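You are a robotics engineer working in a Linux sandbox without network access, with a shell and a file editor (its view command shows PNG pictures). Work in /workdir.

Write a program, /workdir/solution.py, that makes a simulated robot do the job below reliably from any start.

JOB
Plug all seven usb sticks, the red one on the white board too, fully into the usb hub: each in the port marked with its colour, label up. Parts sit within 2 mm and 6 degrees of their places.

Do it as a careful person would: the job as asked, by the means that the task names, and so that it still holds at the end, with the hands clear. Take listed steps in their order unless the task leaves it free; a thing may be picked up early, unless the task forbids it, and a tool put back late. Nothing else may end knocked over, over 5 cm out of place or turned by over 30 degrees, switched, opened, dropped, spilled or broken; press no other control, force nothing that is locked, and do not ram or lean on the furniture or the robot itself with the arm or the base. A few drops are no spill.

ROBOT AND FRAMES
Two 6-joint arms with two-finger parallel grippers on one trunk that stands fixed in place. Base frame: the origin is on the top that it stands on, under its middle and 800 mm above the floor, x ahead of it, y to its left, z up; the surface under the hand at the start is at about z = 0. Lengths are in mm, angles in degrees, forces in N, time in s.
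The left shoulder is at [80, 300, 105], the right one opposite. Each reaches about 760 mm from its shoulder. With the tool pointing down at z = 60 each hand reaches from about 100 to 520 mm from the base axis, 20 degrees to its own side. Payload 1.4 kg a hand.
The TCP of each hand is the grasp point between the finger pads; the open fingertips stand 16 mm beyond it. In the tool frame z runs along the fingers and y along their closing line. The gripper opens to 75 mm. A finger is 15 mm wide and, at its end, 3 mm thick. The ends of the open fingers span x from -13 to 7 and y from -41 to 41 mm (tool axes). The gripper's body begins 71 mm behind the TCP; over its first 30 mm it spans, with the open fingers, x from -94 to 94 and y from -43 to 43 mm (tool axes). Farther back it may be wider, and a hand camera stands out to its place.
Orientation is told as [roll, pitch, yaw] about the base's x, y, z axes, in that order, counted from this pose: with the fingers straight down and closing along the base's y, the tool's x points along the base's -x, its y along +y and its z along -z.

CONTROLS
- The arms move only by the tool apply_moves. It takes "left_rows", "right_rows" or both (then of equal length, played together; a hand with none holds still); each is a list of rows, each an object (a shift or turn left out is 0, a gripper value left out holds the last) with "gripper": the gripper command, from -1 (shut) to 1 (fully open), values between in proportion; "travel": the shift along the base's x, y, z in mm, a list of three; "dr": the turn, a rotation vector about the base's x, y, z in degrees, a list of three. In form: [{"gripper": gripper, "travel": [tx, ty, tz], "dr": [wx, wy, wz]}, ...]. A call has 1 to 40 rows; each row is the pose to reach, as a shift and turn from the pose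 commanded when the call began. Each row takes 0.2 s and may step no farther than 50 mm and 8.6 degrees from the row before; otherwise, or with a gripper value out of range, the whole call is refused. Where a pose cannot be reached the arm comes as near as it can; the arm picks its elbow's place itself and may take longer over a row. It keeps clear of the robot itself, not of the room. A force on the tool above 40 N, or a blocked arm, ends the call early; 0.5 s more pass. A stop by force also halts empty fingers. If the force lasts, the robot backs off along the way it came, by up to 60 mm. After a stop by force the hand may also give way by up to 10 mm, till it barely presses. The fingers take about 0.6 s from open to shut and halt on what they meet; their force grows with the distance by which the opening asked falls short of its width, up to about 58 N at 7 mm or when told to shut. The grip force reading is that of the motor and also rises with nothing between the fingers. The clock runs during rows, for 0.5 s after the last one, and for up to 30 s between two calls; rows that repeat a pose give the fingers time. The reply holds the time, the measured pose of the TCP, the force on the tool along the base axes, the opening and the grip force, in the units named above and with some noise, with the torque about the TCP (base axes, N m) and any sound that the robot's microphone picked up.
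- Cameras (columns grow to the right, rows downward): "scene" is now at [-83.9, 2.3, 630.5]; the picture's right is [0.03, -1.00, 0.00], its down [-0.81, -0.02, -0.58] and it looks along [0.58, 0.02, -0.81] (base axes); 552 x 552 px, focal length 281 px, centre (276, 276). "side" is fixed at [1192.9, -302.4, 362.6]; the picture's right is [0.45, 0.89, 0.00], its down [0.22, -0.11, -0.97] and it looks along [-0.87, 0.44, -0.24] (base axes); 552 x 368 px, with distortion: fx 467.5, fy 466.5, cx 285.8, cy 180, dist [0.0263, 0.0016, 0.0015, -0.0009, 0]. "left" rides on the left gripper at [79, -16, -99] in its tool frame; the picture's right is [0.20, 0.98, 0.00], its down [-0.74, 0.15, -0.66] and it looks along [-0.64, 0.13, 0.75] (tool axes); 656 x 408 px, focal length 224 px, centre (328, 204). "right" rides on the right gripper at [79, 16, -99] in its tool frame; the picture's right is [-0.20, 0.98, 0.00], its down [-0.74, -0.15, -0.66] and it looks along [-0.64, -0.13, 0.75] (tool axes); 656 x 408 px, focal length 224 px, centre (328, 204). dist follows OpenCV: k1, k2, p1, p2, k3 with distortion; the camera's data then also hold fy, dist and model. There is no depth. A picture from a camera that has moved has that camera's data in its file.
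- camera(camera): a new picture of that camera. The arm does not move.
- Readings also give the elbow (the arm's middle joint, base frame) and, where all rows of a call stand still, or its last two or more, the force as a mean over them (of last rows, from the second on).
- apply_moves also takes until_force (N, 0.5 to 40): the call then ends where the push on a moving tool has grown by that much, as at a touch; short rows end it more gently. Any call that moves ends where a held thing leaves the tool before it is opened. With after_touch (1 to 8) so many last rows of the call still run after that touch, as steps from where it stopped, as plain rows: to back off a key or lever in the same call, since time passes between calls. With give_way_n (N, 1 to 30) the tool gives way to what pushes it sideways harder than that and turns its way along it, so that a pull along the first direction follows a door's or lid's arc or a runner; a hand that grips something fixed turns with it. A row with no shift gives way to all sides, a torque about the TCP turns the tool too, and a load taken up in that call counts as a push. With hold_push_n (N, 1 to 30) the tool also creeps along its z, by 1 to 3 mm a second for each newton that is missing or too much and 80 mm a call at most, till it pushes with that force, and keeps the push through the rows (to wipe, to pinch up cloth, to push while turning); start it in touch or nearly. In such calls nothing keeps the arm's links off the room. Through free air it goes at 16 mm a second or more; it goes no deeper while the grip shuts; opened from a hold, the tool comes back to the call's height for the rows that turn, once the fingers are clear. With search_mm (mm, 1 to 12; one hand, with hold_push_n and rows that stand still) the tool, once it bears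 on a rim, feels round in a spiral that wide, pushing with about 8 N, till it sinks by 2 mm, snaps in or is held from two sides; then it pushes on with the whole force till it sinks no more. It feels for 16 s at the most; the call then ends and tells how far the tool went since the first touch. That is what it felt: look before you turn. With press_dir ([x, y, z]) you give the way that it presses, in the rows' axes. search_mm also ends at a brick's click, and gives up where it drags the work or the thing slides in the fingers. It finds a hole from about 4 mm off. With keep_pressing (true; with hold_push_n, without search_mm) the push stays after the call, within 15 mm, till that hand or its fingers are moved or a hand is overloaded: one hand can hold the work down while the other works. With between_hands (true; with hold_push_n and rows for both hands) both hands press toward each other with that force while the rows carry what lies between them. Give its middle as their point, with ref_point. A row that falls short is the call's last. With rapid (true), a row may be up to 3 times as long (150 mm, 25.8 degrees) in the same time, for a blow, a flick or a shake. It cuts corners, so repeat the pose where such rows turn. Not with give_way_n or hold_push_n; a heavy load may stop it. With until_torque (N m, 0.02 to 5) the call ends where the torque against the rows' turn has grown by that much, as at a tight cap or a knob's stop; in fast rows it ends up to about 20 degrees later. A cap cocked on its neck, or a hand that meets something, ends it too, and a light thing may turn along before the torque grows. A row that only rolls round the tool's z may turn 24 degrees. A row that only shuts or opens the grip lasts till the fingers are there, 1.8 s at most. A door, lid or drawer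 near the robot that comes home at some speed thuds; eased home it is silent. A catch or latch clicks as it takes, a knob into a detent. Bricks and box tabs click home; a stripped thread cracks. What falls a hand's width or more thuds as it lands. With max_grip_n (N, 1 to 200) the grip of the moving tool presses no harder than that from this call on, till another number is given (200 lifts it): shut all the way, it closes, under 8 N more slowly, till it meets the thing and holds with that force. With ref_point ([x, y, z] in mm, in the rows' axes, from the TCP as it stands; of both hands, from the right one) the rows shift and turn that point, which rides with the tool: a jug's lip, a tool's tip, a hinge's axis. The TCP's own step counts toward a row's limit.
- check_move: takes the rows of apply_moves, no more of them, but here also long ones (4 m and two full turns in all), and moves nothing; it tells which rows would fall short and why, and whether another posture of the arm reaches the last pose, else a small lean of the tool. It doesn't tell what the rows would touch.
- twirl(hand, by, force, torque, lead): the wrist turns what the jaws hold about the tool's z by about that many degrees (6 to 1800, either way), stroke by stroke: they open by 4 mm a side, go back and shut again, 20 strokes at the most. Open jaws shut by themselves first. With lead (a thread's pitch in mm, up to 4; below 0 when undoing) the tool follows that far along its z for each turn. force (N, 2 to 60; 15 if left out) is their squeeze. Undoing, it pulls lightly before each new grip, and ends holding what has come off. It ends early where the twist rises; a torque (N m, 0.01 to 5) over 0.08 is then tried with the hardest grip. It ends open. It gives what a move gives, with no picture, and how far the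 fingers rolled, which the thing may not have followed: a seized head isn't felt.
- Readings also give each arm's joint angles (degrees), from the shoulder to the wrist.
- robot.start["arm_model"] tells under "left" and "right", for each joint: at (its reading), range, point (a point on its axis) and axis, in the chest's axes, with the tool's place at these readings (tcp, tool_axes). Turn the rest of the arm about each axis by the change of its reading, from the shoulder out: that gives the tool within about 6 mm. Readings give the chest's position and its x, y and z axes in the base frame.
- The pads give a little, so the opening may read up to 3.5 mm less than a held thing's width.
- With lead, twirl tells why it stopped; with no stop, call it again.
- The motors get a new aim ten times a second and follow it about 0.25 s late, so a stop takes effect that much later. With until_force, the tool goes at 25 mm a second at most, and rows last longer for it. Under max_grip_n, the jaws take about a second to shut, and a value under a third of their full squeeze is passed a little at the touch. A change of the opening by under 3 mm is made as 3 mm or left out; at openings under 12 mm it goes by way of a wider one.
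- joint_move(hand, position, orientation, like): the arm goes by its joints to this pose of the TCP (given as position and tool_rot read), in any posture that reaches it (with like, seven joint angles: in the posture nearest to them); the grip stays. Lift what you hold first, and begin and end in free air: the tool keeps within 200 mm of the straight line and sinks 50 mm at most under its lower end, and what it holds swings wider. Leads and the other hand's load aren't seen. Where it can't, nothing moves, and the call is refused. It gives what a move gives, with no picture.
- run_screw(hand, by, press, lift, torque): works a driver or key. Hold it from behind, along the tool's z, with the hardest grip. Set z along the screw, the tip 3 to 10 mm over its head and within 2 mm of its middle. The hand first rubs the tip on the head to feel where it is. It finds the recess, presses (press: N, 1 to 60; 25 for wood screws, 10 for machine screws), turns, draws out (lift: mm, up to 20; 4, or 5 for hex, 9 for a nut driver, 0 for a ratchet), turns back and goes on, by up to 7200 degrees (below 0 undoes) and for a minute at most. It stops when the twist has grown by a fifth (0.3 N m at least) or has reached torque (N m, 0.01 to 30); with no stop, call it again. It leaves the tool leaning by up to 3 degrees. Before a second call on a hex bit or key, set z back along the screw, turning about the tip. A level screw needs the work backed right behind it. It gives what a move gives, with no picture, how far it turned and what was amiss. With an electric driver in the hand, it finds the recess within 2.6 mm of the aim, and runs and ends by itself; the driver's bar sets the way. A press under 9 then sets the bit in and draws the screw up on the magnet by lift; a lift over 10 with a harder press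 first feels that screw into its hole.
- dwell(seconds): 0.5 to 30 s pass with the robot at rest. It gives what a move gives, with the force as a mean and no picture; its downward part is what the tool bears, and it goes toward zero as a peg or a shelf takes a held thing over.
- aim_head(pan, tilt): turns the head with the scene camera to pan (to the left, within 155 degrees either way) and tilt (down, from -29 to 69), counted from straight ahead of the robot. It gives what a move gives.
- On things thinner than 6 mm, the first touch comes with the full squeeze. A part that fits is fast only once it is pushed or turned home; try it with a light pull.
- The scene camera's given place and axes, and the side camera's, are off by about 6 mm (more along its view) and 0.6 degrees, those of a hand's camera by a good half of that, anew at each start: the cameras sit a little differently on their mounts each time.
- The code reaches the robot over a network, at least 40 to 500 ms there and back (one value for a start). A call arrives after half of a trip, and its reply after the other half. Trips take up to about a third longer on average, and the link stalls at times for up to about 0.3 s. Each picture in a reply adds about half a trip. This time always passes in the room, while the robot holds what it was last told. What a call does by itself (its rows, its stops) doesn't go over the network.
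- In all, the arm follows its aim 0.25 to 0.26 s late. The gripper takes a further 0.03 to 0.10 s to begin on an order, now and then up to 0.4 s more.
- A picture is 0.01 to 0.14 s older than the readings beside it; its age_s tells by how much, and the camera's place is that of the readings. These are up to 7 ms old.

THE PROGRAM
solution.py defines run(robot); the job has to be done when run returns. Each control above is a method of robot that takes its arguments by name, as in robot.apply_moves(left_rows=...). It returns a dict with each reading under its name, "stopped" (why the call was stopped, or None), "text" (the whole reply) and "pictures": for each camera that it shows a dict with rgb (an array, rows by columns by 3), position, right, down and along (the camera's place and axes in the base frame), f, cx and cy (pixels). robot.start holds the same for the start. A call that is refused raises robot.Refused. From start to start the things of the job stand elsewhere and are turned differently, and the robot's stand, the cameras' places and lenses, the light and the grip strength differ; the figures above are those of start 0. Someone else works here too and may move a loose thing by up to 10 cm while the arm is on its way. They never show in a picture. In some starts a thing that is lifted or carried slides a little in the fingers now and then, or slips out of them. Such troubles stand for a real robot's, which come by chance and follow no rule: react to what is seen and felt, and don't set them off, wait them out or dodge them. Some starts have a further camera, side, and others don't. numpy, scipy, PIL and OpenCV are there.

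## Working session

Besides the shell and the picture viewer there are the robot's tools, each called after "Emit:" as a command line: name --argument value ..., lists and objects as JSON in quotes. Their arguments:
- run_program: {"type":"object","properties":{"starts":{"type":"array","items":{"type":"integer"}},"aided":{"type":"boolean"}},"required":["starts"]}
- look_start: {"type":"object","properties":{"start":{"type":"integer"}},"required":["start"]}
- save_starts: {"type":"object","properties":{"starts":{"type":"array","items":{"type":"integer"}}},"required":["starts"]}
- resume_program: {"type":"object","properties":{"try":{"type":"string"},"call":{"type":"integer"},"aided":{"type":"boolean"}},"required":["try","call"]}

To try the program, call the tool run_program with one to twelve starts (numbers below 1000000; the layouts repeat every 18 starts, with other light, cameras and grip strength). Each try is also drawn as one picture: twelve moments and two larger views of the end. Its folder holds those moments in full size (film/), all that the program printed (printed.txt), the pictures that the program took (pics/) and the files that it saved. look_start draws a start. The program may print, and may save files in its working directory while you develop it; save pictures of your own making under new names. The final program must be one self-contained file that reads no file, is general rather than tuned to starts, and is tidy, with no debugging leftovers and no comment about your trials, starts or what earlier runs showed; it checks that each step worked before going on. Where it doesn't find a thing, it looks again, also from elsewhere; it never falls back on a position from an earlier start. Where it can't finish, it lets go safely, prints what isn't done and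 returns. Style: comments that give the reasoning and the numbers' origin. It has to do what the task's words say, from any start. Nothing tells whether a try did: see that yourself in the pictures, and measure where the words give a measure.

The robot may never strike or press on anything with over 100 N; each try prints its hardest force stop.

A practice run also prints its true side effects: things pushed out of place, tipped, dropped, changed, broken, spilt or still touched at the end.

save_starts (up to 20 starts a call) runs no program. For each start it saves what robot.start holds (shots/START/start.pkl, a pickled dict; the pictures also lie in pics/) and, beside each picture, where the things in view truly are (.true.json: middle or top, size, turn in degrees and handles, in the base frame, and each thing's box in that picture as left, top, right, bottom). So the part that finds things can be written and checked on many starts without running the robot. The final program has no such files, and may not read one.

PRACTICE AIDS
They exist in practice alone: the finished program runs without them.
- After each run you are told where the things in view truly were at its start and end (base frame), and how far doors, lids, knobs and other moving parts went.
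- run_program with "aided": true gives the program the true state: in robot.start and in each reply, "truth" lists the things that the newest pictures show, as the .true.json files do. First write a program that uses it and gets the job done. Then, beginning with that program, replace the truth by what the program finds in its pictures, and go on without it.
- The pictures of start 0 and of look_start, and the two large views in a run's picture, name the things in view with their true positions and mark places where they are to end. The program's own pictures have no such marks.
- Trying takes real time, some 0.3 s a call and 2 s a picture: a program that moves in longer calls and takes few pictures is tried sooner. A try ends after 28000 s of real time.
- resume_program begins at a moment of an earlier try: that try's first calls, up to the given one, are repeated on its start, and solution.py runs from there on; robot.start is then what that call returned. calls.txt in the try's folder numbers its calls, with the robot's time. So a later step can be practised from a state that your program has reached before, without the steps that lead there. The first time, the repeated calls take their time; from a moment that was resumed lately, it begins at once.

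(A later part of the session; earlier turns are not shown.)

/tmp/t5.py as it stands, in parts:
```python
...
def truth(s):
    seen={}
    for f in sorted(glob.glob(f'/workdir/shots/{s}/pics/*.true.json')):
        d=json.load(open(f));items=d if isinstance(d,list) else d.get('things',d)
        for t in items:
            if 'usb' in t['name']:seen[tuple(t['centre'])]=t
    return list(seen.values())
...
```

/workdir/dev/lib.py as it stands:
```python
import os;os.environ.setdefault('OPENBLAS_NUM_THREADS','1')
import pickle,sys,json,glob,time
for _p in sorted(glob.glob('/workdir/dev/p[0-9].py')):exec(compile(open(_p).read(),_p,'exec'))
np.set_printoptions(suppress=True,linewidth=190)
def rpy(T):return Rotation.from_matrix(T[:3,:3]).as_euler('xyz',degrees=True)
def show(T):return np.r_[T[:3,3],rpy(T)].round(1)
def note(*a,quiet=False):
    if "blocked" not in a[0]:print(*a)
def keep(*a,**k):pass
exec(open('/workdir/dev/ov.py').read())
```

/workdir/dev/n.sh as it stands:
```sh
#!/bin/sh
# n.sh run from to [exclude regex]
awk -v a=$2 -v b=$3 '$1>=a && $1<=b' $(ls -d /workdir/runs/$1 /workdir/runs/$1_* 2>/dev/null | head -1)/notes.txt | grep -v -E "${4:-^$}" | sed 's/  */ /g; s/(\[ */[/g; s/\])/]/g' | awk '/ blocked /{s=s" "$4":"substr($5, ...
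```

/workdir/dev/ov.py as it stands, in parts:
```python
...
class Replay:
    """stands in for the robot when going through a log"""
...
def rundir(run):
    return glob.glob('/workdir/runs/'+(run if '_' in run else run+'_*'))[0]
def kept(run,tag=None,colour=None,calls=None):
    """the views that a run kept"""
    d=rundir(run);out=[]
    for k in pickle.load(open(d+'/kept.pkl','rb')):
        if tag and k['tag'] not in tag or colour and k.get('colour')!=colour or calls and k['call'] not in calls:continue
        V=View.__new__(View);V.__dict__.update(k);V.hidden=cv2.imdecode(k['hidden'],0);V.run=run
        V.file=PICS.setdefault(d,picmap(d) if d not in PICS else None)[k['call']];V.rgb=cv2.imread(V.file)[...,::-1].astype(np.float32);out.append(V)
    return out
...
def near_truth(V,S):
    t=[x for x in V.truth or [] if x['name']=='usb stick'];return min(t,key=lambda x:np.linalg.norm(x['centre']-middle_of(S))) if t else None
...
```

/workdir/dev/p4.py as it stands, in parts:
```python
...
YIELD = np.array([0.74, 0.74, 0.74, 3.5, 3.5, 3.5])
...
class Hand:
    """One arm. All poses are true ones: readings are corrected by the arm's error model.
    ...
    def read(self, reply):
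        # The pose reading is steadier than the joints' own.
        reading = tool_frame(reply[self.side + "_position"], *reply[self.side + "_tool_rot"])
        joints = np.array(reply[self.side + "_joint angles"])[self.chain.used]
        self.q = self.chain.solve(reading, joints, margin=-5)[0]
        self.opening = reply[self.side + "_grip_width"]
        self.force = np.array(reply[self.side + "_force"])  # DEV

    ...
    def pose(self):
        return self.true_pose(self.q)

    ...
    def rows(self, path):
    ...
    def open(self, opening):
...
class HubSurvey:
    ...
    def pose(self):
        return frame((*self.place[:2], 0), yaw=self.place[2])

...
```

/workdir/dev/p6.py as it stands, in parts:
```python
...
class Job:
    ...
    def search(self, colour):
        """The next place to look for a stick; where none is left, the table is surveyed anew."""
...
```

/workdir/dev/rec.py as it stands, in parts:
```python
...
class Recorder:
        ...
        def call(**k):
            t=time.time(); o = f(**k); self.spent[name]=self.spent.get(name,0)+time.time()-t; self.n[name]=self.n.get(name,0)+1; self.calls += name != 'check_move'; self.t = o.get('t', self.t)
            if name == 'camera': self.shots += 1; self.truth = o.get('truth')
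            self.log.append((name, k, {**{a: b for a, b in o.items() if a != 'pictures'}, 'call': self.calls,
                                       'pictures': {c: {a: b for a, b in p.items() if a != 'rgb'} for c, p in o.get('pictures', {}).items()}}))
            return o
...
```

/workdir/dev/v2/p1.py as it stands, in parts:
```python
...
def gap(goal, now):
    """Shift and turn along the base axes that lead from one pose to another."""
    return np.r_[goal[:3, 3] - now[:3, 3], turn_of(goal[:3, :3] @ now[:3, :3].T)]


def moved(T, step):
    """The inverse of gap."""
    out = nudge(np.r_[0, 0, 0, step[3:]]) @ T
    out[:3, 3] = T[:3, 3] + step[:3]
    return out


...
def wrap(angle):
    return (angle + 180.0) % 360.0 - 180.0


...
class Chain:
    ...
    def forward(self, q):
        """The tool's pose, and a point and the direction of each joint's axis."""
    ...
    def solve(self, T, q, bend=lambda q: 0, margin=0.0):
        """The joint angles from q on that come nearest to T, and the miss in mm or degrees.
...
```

```bash
cd /workdir; cat > /tmp/a.py <<'E'
exec(open('/workdir/dev/lib.py').read())
def L_(r):return pickle.load(open(rundir(r)+'/log.pkl','rb'))
def pr(r,calls,maxn=5):
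    n=0
    for name,k,o in L_(r):
        if o.get('call') in calls:
            if name=='check_move':
                n+=1
                if n<=maxn:print(' ck',o['call'],list(k)[0][0],len(list(k.values())[0]),o['text'][:210])
            elif name=='apply_moves':
                s=[x for x in k if 'rows' in x][0][:-5];print('ap',o['call'],s,len(k[s+'_rows']),o[s+'_position'],o[s+'_tool_rot'],o[s+'_force'],o[s+'_joint angles'],(o['stopped'] or '')[:70])
pr('022_start119',(126,127,128,129),8)
print();pr('022_start121',(248,249),0)
print();pr('022_start110',(243,244,245),0)
for r in('109','113','114','110','120','121','117','119'):
    L=L_('022_start'+r)
    for i,(name,k,o) in enumerate(L):
        if name=='apply_moves' and o['stopped']:
            s=[x for x in k if 'rows' in x][0][:-5];rows=k[s+'_rows'];j=int(re.search(r'row (\d+)',o['stopped'])[1])
            print(r,o['call'],len(rows),o['stopped'][8:90],np.round(rows[j-1]['travel'],1),np.round(rows[j-1]['dr'],1),o[s+'_position'])
E
python3 /tmp/a.py
```

```text
ap 126 left 12 [138.6, 215.7, 35.4] [28.1, -22.6, -13.2] [-1.2, -0.9, 0.3] [73.9, -14.4, 0.0, 142.1, 69.1, 121.8, 71.3] 
ap 127 left 1 [138.6, 215.7, 34.9] [27.9, -22.8, -13.2] [0.3, -0.6, 0.2] [73.9, -14.7, 0.0, 142.3, 68.8, 121.8, 71.2] 
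 ck 127 l 4 every row is in reach
ap 128 left 4 [131.8, 207.4, 54.8] [28.3, -23.7, -13.9] [0.1, 1.1, -1.0] [78.0, -14.6, 0.0, 137.8, 75.4, 121.7, 75.5] 
 ck 129 l 28 left hand would fall short: row 9, 10 (row 9: the arm would meet the robot's body; short by 19.0 mm and 3.0 degrees; another posture of the arm reaches the last pose)
 ck 129 l 28 left hand would fall short: row 8, 9, 10 (row 8: the arm would meet the robot's body; short by 34.0 mm and 5.0 degrees; another posture of the arm reaches the last pose)
 ck 129 l 28 left hand would fall short: row 9, 10 (row 9: the arm would meet the robot's body; short by 19.0 mm and 3.0 degrees; another posture of the arm reaches the last pose)
 ck 129 l 28 left hand would fall short: row 8, 9, 10 (row 8: the arm would meet the robot's body; short by 34.0 mm and 5.0 degrees; another posture of the arm reaches the last pose)
 ck 129 l 28 left hand would fall short: row 9, 10, 11, 12, 13, 14, 15, 16, 17, 18 (row 9: the arm would meet the robot's body; short by 19.0 mm and 3.0 degrees; another posture of the arm reaches the last pose)
 ck 129 l 28 left hand would fall short: row 8, 9, 10, 11, 12, 13, 14, 15, 16, 17, 18 (row 8: the arm would meet the robot's body; short by 34.0 mm and 5.0 degrees; another posture of the arm reaches the last pose)
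 ck 129 l 28 left hand would fall short: row 8, 9 (row 8: the arm would meet the robot's body; short by 19.0 mm and 3.0 degrees; another posture of the arm reaches the last pose)

ap 248 left 26 [367.7, 417.0, 135.1] [2.0, -5.7, 18.9] [1.6, 1.0, 1.7] [-19.8, 17.1, 0.0, 81.9, 75.3, 91.9, -0.9] 
ap 249 right 37 [46.4, 29.5, 120.3] [2.3, -8.1, 70.9] [-0.1, -0.7, 0.3] [90.1, 13.9, 0.0, 89.2, 68.6, 90.5, 19.0] stopped in row 25 (right hand): the arm was blocked (arm near the robo

ap 243 right 22 [381.7, -404.3, 133.2] [1.0, -7.9, -20.8] [0.9, -0.1, -0.7] [-18.6, 17.0, 0.0, 82.3, 72.8, 89.3, 2.2] 
ap 244 right 38 [588.3, -96.2, 113.7] [15.1, 11.1, -89.4] [-7.9, -1.7, -3.2] [14.9, 58.4, 0.0, 24.4, 79.7, 83.4, 106.8] 
ap 245 right 26 [376.8, -70.5, 87.2] [-4.4, -9.5, -61.8] [-0.4, 0.4, 0.2] [33.4, 31.2, 0.0, 72.4, 81.7, 99.0, 96.0] 
109 178 14 in row 14 (left hand): the arm was blocked; the commanded pose is now the measured [ 97.1 -23.   40.6] [ -5.1 -21.6   3.3] [178.0, 224.9, 38.4]
109 179 14 in row 14 (left hand): the arm was blocked; the commanded pose is now the measured [122.7 -31.   56.6] [ -7.3 -30.6   4.9] [176.6, 224.8, 38.4]
109 192 14 in row 14 (left hand): the arm was blocked; the commanded pose is now the measured [103.1 -25.8  44.5] [ -6.  -25.    3.6] [180.8, 225.5, 38.3]
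109 193 14 in row 14 (left hand): the arm was blocked; the commanded pose is now the measured [120.5 -30.5  58.7] [ -7.2 -30.3   4.8] [179.4, 225.1, 38.7]
113 151 14 in row 14 (left hand): the arm was blocked; the commanded pose is now the measured [ 90.1 -26.2  38.3] [ -4.7 -20.3   4.1] [172.7, 216.2, 37.2]
113 152 14 in row 14 (left hand): the arm was blocked; the commanded pose is now the measured [118.2 -34.1  54.4] [ -7.5 -30.4   5. ] [176.1, 216.6, 37.2]
114 140 14 in row 14 (left hand): the arm was blocked; the commanded pose is now the measured [ 87.  -26.3  34.5] [ -6.  -20.4   1.8] [175.0, 254.2, 36.7]
114 141 14 in row 14 (left hand): the arm was blocked; the commanded pose is now the measured [109.  -36.5  48.9] [ -8.  -28.5   3.8] [173.0, 255.8, 37.5]
114 184 14 in row 14 (left hand): the arm was blocked; the commanded pose is now the measured [17.9 -4.8 13.7] [-1.5 -4.8  1.3] [179.7, 209.3, 39.3]
121 249 37 in row 25 (right hand): the arm was blocked (arm near the robot's body); the comma [-331.5  383.3   -6.4] [ 2.3  0.1 90. ] [46.4, 29.5, 120.3]
```

```bash
cd /workdir; cat > /tmp/a.py <<'E'
exec(open('/workdir/dev/lib.py').read())
for r in('109','113','114','110','120','121','119'):
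    L=pickle.load(open(rundir('022_start'+r)+'/log.pkl','rb'));rb=Replay(L);H={s:Hand(rb,s) for s in('left','right')}
    calls=[int(l.split()[0]) for l in open(rundir('022_start'+r)+'/notes.txt') if ' pushed ' in l]
    for name,k,o in L[1:]:
        if name!='apply_moves':continue
        s=[x for x in k if 'rows' in x][0][:-5];h=H[s];q0=h.q;T0=h.chain.forward(q0)[0]
        for x in H.values():x.read(o)
        if o['call'] in calls and s=='left' and h.pose[1,3]>150 and not o['stopped']:
            row=k[s+'_rows'][-1];T=moved(T0,np.r_[row['travel'],row['dr']]);qc=h.chain.solve(T,h.q)[0]
            P,pts,ax=h.chain.forward(h.q);F=-np.array(o[s+'_force']);M=-np.array(o[s+'_moment'])
            tau=(ax*(np.cross(P[:3,3]-pts,F)/1000+M)).sum(-1)
            print(r,o['call'],'J1 %3.0f'%h.q[0],'F',F.round(),'M',M.round(1),'lag',(qc-h.q).round(1),'tau',tau.round(1),'turn',gap(P,T0)[3:].round(1))
E
python3 /tmp/a.py; dev/n.sh 022_start109 172 183 'hub'
```

```text
109 106 J1 -42 F [14.  1.  3.] M [ 0.1 -0.2  0.2] lag [ 0.1 -1.3 -3.6 -9.3 -9.7 -0.4] tau [ 0.1 -1.3 -4.  -1.9 -2.   0.1] turn [-1.1 -0.1  0. ]
109 150 J1  44 F [10.  1.  4.] M [-0.  -0.4 -0.2] lag [ -0.2  -1.1  -3.4 -12.2   7.9   0.3] tau [-0.3 -1.2 -3.3 -1.7  1.7 -0.1] turn [ 0.1 -0.1  0.1]
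109 206 J1  47 F [12.  1.  4.] M [-0.1 -0.3 -0.1] lag [ -0.7  -1.3  -3.3 -13.8   9.9   0.2] tau [-1.  -1.3 -3.5 -2.   1.8 -0. ] turn [-0.2 -0.6  0.3]
109 233 J1  42 F [15. -0.  6.] M [ 0.  -0.4  0. ] lag [ -1.2  -1.5  -3.8 -12.8   8.8   0.3] tau [-1.8 -2.  -5.4 -3.   1.8  0. ] turn [ 0.4 -0.1  0.7]
113 105 J1  11 F [14.  0.  7.] M [-0.1 -0.4  0.1] lag [ -0.3  -2.1  -4.9 -16.3   1.7   0.3] tau [-0.6 -2.1 -6.2 -3.4  0.5  0.1] turn [0.6 0.3 0.3]
113 165 J1  31 F [14.  0.  6.] M [-0.  -0.2 -0.1] lag [ -1.   -1.7  -4.  -17.9   6.3   0.2] tau [-1.1 -1.8 -5.4 -3.2  1.3 -0. ] turn [ 0.6 -0.6  0.3]
113 212 J1  44 F [14.  1.  5.] M [-0.  -0.2  0. ] lag [ -1.5  -1.7  -3.4 -12.5   8.6   0.2] tau [-2.  -1.6 -4.5 -2.6  1.9  0. ] turn [0.8 0.3 0.8]
114 154 J1  39 F [12. -1.  5.] M [-0.1 -0.3 -0. ] lag [ -0.   -1.3  -3.3 -16.2   6.6   0.2] tau [-0.3 -1.4 -4.4 -2.6  1.3  0.1] turn [ 1.5 -1.5  0.5]
114 183 J1  37 F [13. -1.  8.] M [ 0.  -0.6 -0.1] lag [ -1.   -1.9  -3.9 -14.8   7.    0.1] tau [-0.9 -2.1 -5.5 -2.9  1.6 -0.1] turn [2.6 0.2 0.6]
114 210 J1  46 F [13. -0.  4.] M [-0.1 -0.3 -0. ] lag [ -1.4  -1.5  -3.5 -12.3   8.2   0.4] tau [-1.8 -1.6 -4.3 -2.6  1.8 -0. ] turn [ 1.3 -0.4  0.7]
110 90 J1  40 F [14.  1.  6.] M [ 0.  -0.4  0. ] lag [ -2.   -2.5  -3.3 -13.4   8.6  -0.4] tau [-1.9 -1.9 -5.  -2.7  1.9  0. ] turn [0.1 0.8 0.7]
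110 134 J1 -38 F [14.  2.  4.] M [ 0.2 -0.4  0.1] lag [  0.1  -1.3  -3.9 -10.1 -10.7  -0.7] tau [-0.1 -1.7 -4.7 -2.  -1.8 -0.1] turn [ 0.4  0.2 -0.7]
110 135 J1 -37 F [18.  2.  4.] M [ 0.2 -0.3 -0. ] lag [-0.  -0.6 -1.8 -0.2 -1.5 -0.6] tau [ 0.2 -1.9 -5.8 -2.6 -2.1 -0.1] turn [ 0.2 -1.1  0.1]
110 184 J1  42 F [13. -1.  6.] M [ 0.1 -0.3 -0.1] lag [ -0.2  -1.8  -3.5 -11.6   8.6   0.5] tau [-0.2 -1.5 -4.6 -2.2  1.9  0. ] turn [0.2 0.7 0.3]
110 185 J1  42 F [14. -3.  6.] M [ 0.1 -0.4 -0.1] lag [ 0.1 -1.1 -1.7 -0.8  2.2  1.1] tau [ 0.  -1.8 -5.6 -2.9  1.9  0.1] turn [-0.3  0.2  0. ]
110 211 J1  26 F [12.  2.  8.] M [ 0.  -0.4  0. ] lag [ -0.9  -2.1  -4.8 -14.6   6.    0.1] tau [-1.  -2.  -5.2 -2.6  1.2 -0. ] turn [-0.   0.1  0.3]
120 139 J1  31 F [16. -1.  8.] M [ 0.1 -0.4  0.1] lag [ -0.7  -1.7  -4.2 -14.2   7.2   0.7] tau [-1.3 -2.3 -6.5 -3.7  1.4  0.1] turn [ 0.3 -0.4  0.2]
121 131 J1  73 F [12.  0.  1.] M [-0.1 -0.2 -0.1] lag [-0.2  0.1 -1.5 -4.2 12.4  0.8] tau [-1.  -0.5 -1.4 -0.8  2.1  0.1] turn [-1.   0.4  0.9]
121 158 J1  57 F [12. -0.  5.] M [ 0.1 -0.4 -0. ] lag [-1.6 -1.3 -2.3 -9.5 11.3 -0.3] tau [-1.6 -1.3 -3.5 -1.9  2.1 -0. ] turn [0.2 0.6 0.2]
119 125 J1  74 F [13.  0.  2.] M [-0.1 -0.2  0. ] lag [-0.8 -0.2 -1.3 -3.6 12.4  0.8] tau [-1.2 -0.5 -1.5 -0.7  2.4  0. ] turn [-0.8  0.1  1.3]
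 175 456 load green [0.71, 0.5, 0.46] False ((0.46), [0. , -0.1, 0.3, -0.2, -0.7, -0.4])
 175 456 touch green [ 1.5 -5.4 0. ] [-0.1 -5.8 1.3 -0.3 -0.4 -1. ] grip [-0.5 -0.1 1.5 0.3 -0.7 -0.2] [-2.4 0. 0.5]
 177 464 load green [0.64, 0.43, 0.45] False ((0.43), [-0. , 0. , -0. , -0.1, 0.2, 0. ])
 177 464 swept green [ 3.6 -1.2 0.6] [ 3.8 -0.5 0.8] [-1.1 1.2 -0.2]
 178 469 push stopped in row 14 (left hand): the arm was blocked; the commanded pose is now the measured one
 178 469 pushed green 23 10.1 [ 0.5 -1.1 -1.6]
 179 473 push stopped in row 14 (left hand): the arm was blocked; the commanded pose is now the measured one
 179 473 pushed green 28 8.6 [-0.9 -1. -0.8]
 183 479 depth green 0.83 9 ((0.38), [10.5, 0.2, -0.2, 0.4, 1.5, 0.5])
 183 479 green in 10.5 left
```

```bash
cd /workdir; cat > /tmp/a.py <<'E'
exec(open('/workdir/dev/lib.py').read())
for d in sorted(glob.glob('runs/022*'))+sorted(glob.glob('runs/019*')):
    L=pickle.load(open(d+'/log.pkl','rb'));rb=Replay(L);H={s:Hand(rb,s) for s in('left','right')}
    calls=[int(l.split()[0])-('019' in d) for l in open(d+'/notes.txt') if ' pushed ' in l and ' 23 ' in l];D={'left':[],'right':[]};prev=None
    def tq(h,o):
        P,pts,ax=h.chain.forward(h.q);F=-np.array(o[h.side+'_force']);M=-np.array(o[h.side+'_moment']);return (ax*(np.cross(P[:3,3]-pts,F)/1000+M)).sum(-1)
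    for name,k,o in L[1:]:
        if name!='apply_moves':continue
        s=[x for x in k if 'rows' in x][0][:-5];h=H[s];T0=h.chain.forward(h.q)[0];t0=prev and tq(h,prev)
        for x in H.values():x.read(o)
        prev=o
        if o['call'] in calls and not o['stopped']:
            row=k[s+'_rows'][-1];T=moved(T0,np.r_[row['travel'],row['dr']]);qc=h.chain.solve(T,h.q)[0]
            D[s].append(np.r_[qc-h.q,tq(h,o)-t0])
    for s in D:
        if len(D[s])>1:
            a=np.array(D[s]);print(d[5:],s[0],len(a),((a[:,:6]*a[:,6:]).sum(0)/(a[:,6:]**2).sum(0))[:5].round(2),'max lag',np.abs(a[:,:5]).max(0).round(1))
E
python3 /tmp/a.py
```

```text
022_start109 l 6 [0.76 1.22 0.99 5.73 5.64] max lag [ 3.   1.5  3.8 13.8 12. ]
022_start110 l 5 [0.91 1.22 0.94 5.73 5.53] max lag [ 3.4  2.5  4.8 14.6 11.9]
022_start113 l 4 [0.75 0.96 0.76 4.89 5.17] max lag [ 2.3  2.1  4.9 17.9 11.3]
022_start113 r 3 [0.82 2.12 1.4  8.92 5.75] max lag [ 5.3  1.4  2.   8.4 14.5]
022_start114 l 4 [0.69 0.96 0.75 5.34 5.15] max lag [ 3.5  1.9  3.9 16.2 12.8]
022_start114 r 3 [0.71 0.57 0.19 2.64 5.48] max lag [ 5.   1.   0.9  6.3 14.2]
022_start117 r 5 [0.73 0.88 0.62 4.76 5.4 ] max lag [ 5.   1.9  2.7 11.2 14. ]
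022_start120 r 6 [0.71 0.56 0.3  2.39 5.4 ] max lag [ 5.7  1.7  2.2  9.2 14.9]
022_start121 l 4 [0.76 1.06 0.93 5.15 5.67] max lag [ 3.8  1.3  2.5  9.5 12.8]
022_start121 r 2 [ 0.78 -0.9   0.1   1.09  5.71] max lag [ 4.9  0.7  0.6  4.  15. ]
019_start1 l 4 [0.71 1.06 0.85 5.25 5.5 ] max lag [ 3.6  2.   3.6 12.8 11.9]
019_start1 r 2 [0.68 1.14 0.89 7.01 5.46] max lag [ 5.   0.9  1.3  8.3 14.8]
019_start11 l 4 [0.75 0.92 0.73 5.9  5.28] max lag [ 3.8  1.4  2.9  9.8 13.8]
019_start11 r 2 [0.74 1.09 1.01 6.98 5.77] max lag [ 3.7  0.8  1.9  5.8 14.2]
019_start4 r 6 [0.77 1.14 0.78 4.47 5.78] max lag [ 4.9  1.6  2.9 10.2 14.9]
019_start5 l 3 [0.81 1.27 0.87 5.2  5.06] max lag [ 2.5  1.8  3.7 14.5 11.2]
019_start5 r 3 [ 0.77  0.12  1.19 11.65  5.61] max lag [ 5.1  1.8  1.6  8.8 14.7]
```

```bash
cd /workdir; cat > /tmp/a.py <<'E'
exec(open('/workdir/dev/lib.py').read())
face={109:193,110:193,113:193,114:193,117:243,119:143,120:193,121:143}
for s in face:
    run='022_start%d'%s;N={int(l.split()[0]):l.split() for l in open(rundir(run)+'/notes.txt') if re.search(r' in [0-9]',l)};out=[]
    for V in kept(run,('depth',)):
        t=near_truth(V,V.S)
        if V.call in N:out.append('%s%s %s/%.1f'%(N[V.call][5][0],N[V.call][2][:2],N[V.call][4],13.5+t['centre'][0]-face[s]))
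    print(s,'; '.join(out))
print(t)
E
python3 /tmp/a.py
```

```text
109 lre 11.8/13.5; lwh 11.4/13.5; lgr 10.5/11.5; lgr 10.5/11.5; lgr 11.1/12.5; lgr 11.0/12.5; lgr 12.7/13.5; lor 12.3/13.5; rbl 12.4/13.5; lye 11.8/13.5; lbl 12.5/13.5
110 lor 12.5/13.5; lre 12.2/13.5; lwh 11.5/13.5; lgr 12.5/13.5; rye 12.8/13.5; lbl 12.1/13.5
113 lre 12.1/13.5; lwh 9.7/11.5; lwh 9.5/11.5; lwh 11.9/13.5; lgr 12.5/13.5; ror 12.6/13.5; lbl 12.2/13.5; rye 13.2/13.5; rbl 12.6/13.5
114 lbl 12.3/13.5; lre 9.2/10.5; lre 9.3/10.5; lre 12.0/13.5; lwh 11.9/13.5; lgr 12.3/13.5; ror 12.7/13.5; rbl 12.3/13.5; rye 12.0/13.5
117 ror 12.6/13.5; rwh 12.4/13.5; rgr 12.7/13.5; rbl 12.4/13.5; rye 13.3/13.5; lbl 10.8/13.5; rbl 12.8/13.5
119 rbl 12.6/13.5; lre 12.5/13.5
120 ror 12.7/13.5; lre 11.7/13.5; rwh 12.5/13.5; rgr 12.7/13.5; rbl 12.3/13.5; rye 12.5/13.5; rbl 12.2/13.5
121 lbl 12.5/13.5; lre 12.8/13.5; lwh 11.8/13.5; rgr 12.6/13.5; ror 12.3/13.5; lye 12.3/13.5
{'name': 'usb stick', 'centre': [143.0, -12.0, 23.0], 'size': [57.0, 20.0, 9.0], 'yaw': -180.0, 'tilt': 1, 'foot_top_z': [18.0, 27.0]}
```

```bash
cd /workdir; python3 - <<'E'
import pickle,glob,collections,re
c=collections.Counter()
for d in glob.glob('runs/022_*')+glob.glob('runs/019_start11'):
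    log=pickle.load(open(d+'/log.pkl','rb'))
    for n,k,o in log[1:]:
        if n=='apply_moves':
            for l in o['text'].split('\n'):
                key=re.sub(r'[-\d.]+','#',l)[:100]
                c[key]+=1
for l,n in c.most_common(60):
    if not re.match(r'(left|right)_|chest',l):print(n,l)
E
```

```text
1986 t: #
1986 head pan, tilt: [#, #]
1121 left joints allow a turn about the tool's z of: [#, #]
865 right joints allow a turn about the tool's z of: [#, #]
405 stops so far: #
9 stopped in row # (left hand): the arm was blocked; the commanded pose is now the measured one
1 stopped in row # (right hand): the arm was blocked (arm near the robot's body); the commanded pose i
1 right hand out of reach, approached as far as the arm can: row # (row #: the arm would meet the robo
1 stopped in row # (right hand): the held thing left the tool; the commanded pose is now the measured 
```

```bash
cd /workdir
cat > /tmp/a.py <<'E'
exec(open('/tmp/t5.py').read().split("if __name__")[0])
P=[]
for s in range(18):
    for t in truth(s):
        c=np.array(t['centre'][:2]);P.append((s,*c,t['yaw'],np.linalg.norm(c-(60,-300)),np.linalg.norm(c),np.linalg.norm(c-(60,300))))
P=np.array(P);print(len(P))
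print('near right foot');print(P[np.argsort(P[:,4])[:9]].round())
print('near trunk');print(P[np.argsort(P[:,5])[:6]].round())
print('near left foot');print(P[np.argsort(P[:,6])[:2]].round())
# moves by someone
for d in sorted(glob.glob('runs/02[2]*')+glob.glob('runs/01[6789]*')):
    L=pickle.load(open(d+'/log.pkl','rb'));s=int(d.split('start')[1])%18;T0=np.array([t['centre'] for t in truth(s)]);seen=set()
    for n,k,o in L:
        for t in o.get('truth') or []:
            if t['name']=='usb stick' and t['centre'][2] in(4,17) and t['tilt']<3:
                dist=np.linalg.norm(T0-t['centre'],axis=1);key=int(dist.argmin())
                if dist.min()>12 and key not in seen:seen.add(key);print(d[5:],o.get('call'),T0[key],'->',t['centre'],round(dist.min()),round(wrap(t['yaw']-truth(s)[key]['yaw'])))
E
python3 /tmp/a.py; grep -E "blocked" runs/022_start110/notes.txt | awk '$1==216' | sed 's/.*)) //' | tr '\n' ';'
```

```text
126
near right foot
[[  17.  146. -344.  -64.   97.  374.  650.]
 [   2.  137. -240.  170.   98.  276.  545.]
 [  16.  162. -304.  -71.  102.  344.  613.]
 [   9.  166. -224.   47.  130.  279.  535.]
 [  13.   71. -163.  158.  137.  178.  463.]
 [   8.  185. -241.   65.  138.  304.  555.]
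 [  11.  185. -237.   66.  140.  301.  551.]
 [   4.  206. -278. -165.  148.  346.  596.]
 [   5.  119. -163.  -54.  149.  202.  467.]]
near trunk
[[   5.   84.  -63.  130.  238.  105.  364.]
 [  13.  102.  -62.   90.  242.  119.  364.]
 [  12.  119.  -18.   -3.  288.  120.  323.]
 [  15.  120.   28.   91.  333.  123.  279.]
 [  17.  119.  -78. -132.  230.  142.  383.]
 [   6.   98. -105.   90.  199.  144.  407.]]
near left foot
[[ 15. 120.  28.  91. 333. 123. 279.]
 [ 11. 278. 125.   9. 478. 305. 280.]]
017_start0 160 [152. -21.   4.] -> [221.0, -34.0, 4.0] 70 9
017_start0 478 [ 270. -193.    4.] -> [268.0, -194.0, 17.0] 13 0
017_start0 483 [378. 230.   4.] -> [225.0, 174.0, 17.0] 163 -108
018_start0 74 [152. -21.   4.] -> [152.0, -20.0, 17.0] 13 1
019_start1 244 [ 277. -186.    4.] -> [277.0, -187.0, 17.0] 13 1
019_start11 320 [265. -77.   4.] -> [307.0, -102.0, 4.0] 49 35
019_start4 201 [ 291. -269.    4.] -> [290.0, -271.0, 17.0] 13 1
019_start5 196 [329. 208.   4.] -> [292.0, 174.0, 4.0] 50 -9
022_start109 123 [387. 324.   4.] -> [386.0, 323.0, 17.0] 13 0
022_start113 121 [329. 208.   4.] -> [329.0, 208.0, 17.0] 13 1
022_start113 183 [ 84. -63.   4.] -> [84.0, -63.0, 17.0] 13 0
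022_start114 91 [625. 352.  17.] -> [674.0, 431.0, 17.0] 93 0
022_start117 74 [ 154. -137.    4.] -> [155.0, -136.0, 17.0] 13 -1
022_start117 192 [ 374. -325.    4.] -> [454.0, -378.0, 4.0] 96 -13
022_start119 70 [ 102. -119.    4.] -> [102.0, -118.0, 17.0] 13 0
022_start120 74 [119. -18.   4.] -> [119.0, -18.0, 17.0] 13 -1
022_start120 185 [ 346. -155.    4.] -> [348.0, -155.0, 17.0] 13 -1
right (0, -8, 0);right (0, -18, 0);right (0, -28, 0);right (180, 6, 0);right (180, -8, 0);right (0, 6, 0);right (0, -36, 0);right (180, 18, 0);right (0, 18, 0);right (-90, 6, 0);right (-90, 18, 0);left (-90, -28, 0);right (90, -8, 0);left (-90, -36, 0);right (90, -18, 0);right (90, -28, 0);left (-90, -42, 0);right (90, -36, 0);right (90, 6, 0);right (90, -42, 0);right (90, 18, 0);
```

```bash
cd /workdir && ls dev && wc -l dev/p*.py dev/rec.py
```

```text
e20.py
e21.py
ed.py
geo.py
h.py
hub0.py
hub1.py
kin0.py
lib.py
mk.sh
mont.py
n.sh
old
ov.py
p0.py
p1.py
p2.py
p3.py
p4.py
p5.py
p6.py
rec.py
t_stickgeo.py
t_stickgeo2.py
v1
v2
   41 dev/p0.py
  149 dev/p1.py
  308 dev/p2.py
  234 dev/p3.py
  359 dev/p4.py
  213 dev/p5.py
  479 dev/p6.py
   36 dev/rec.py
 1819 total
```

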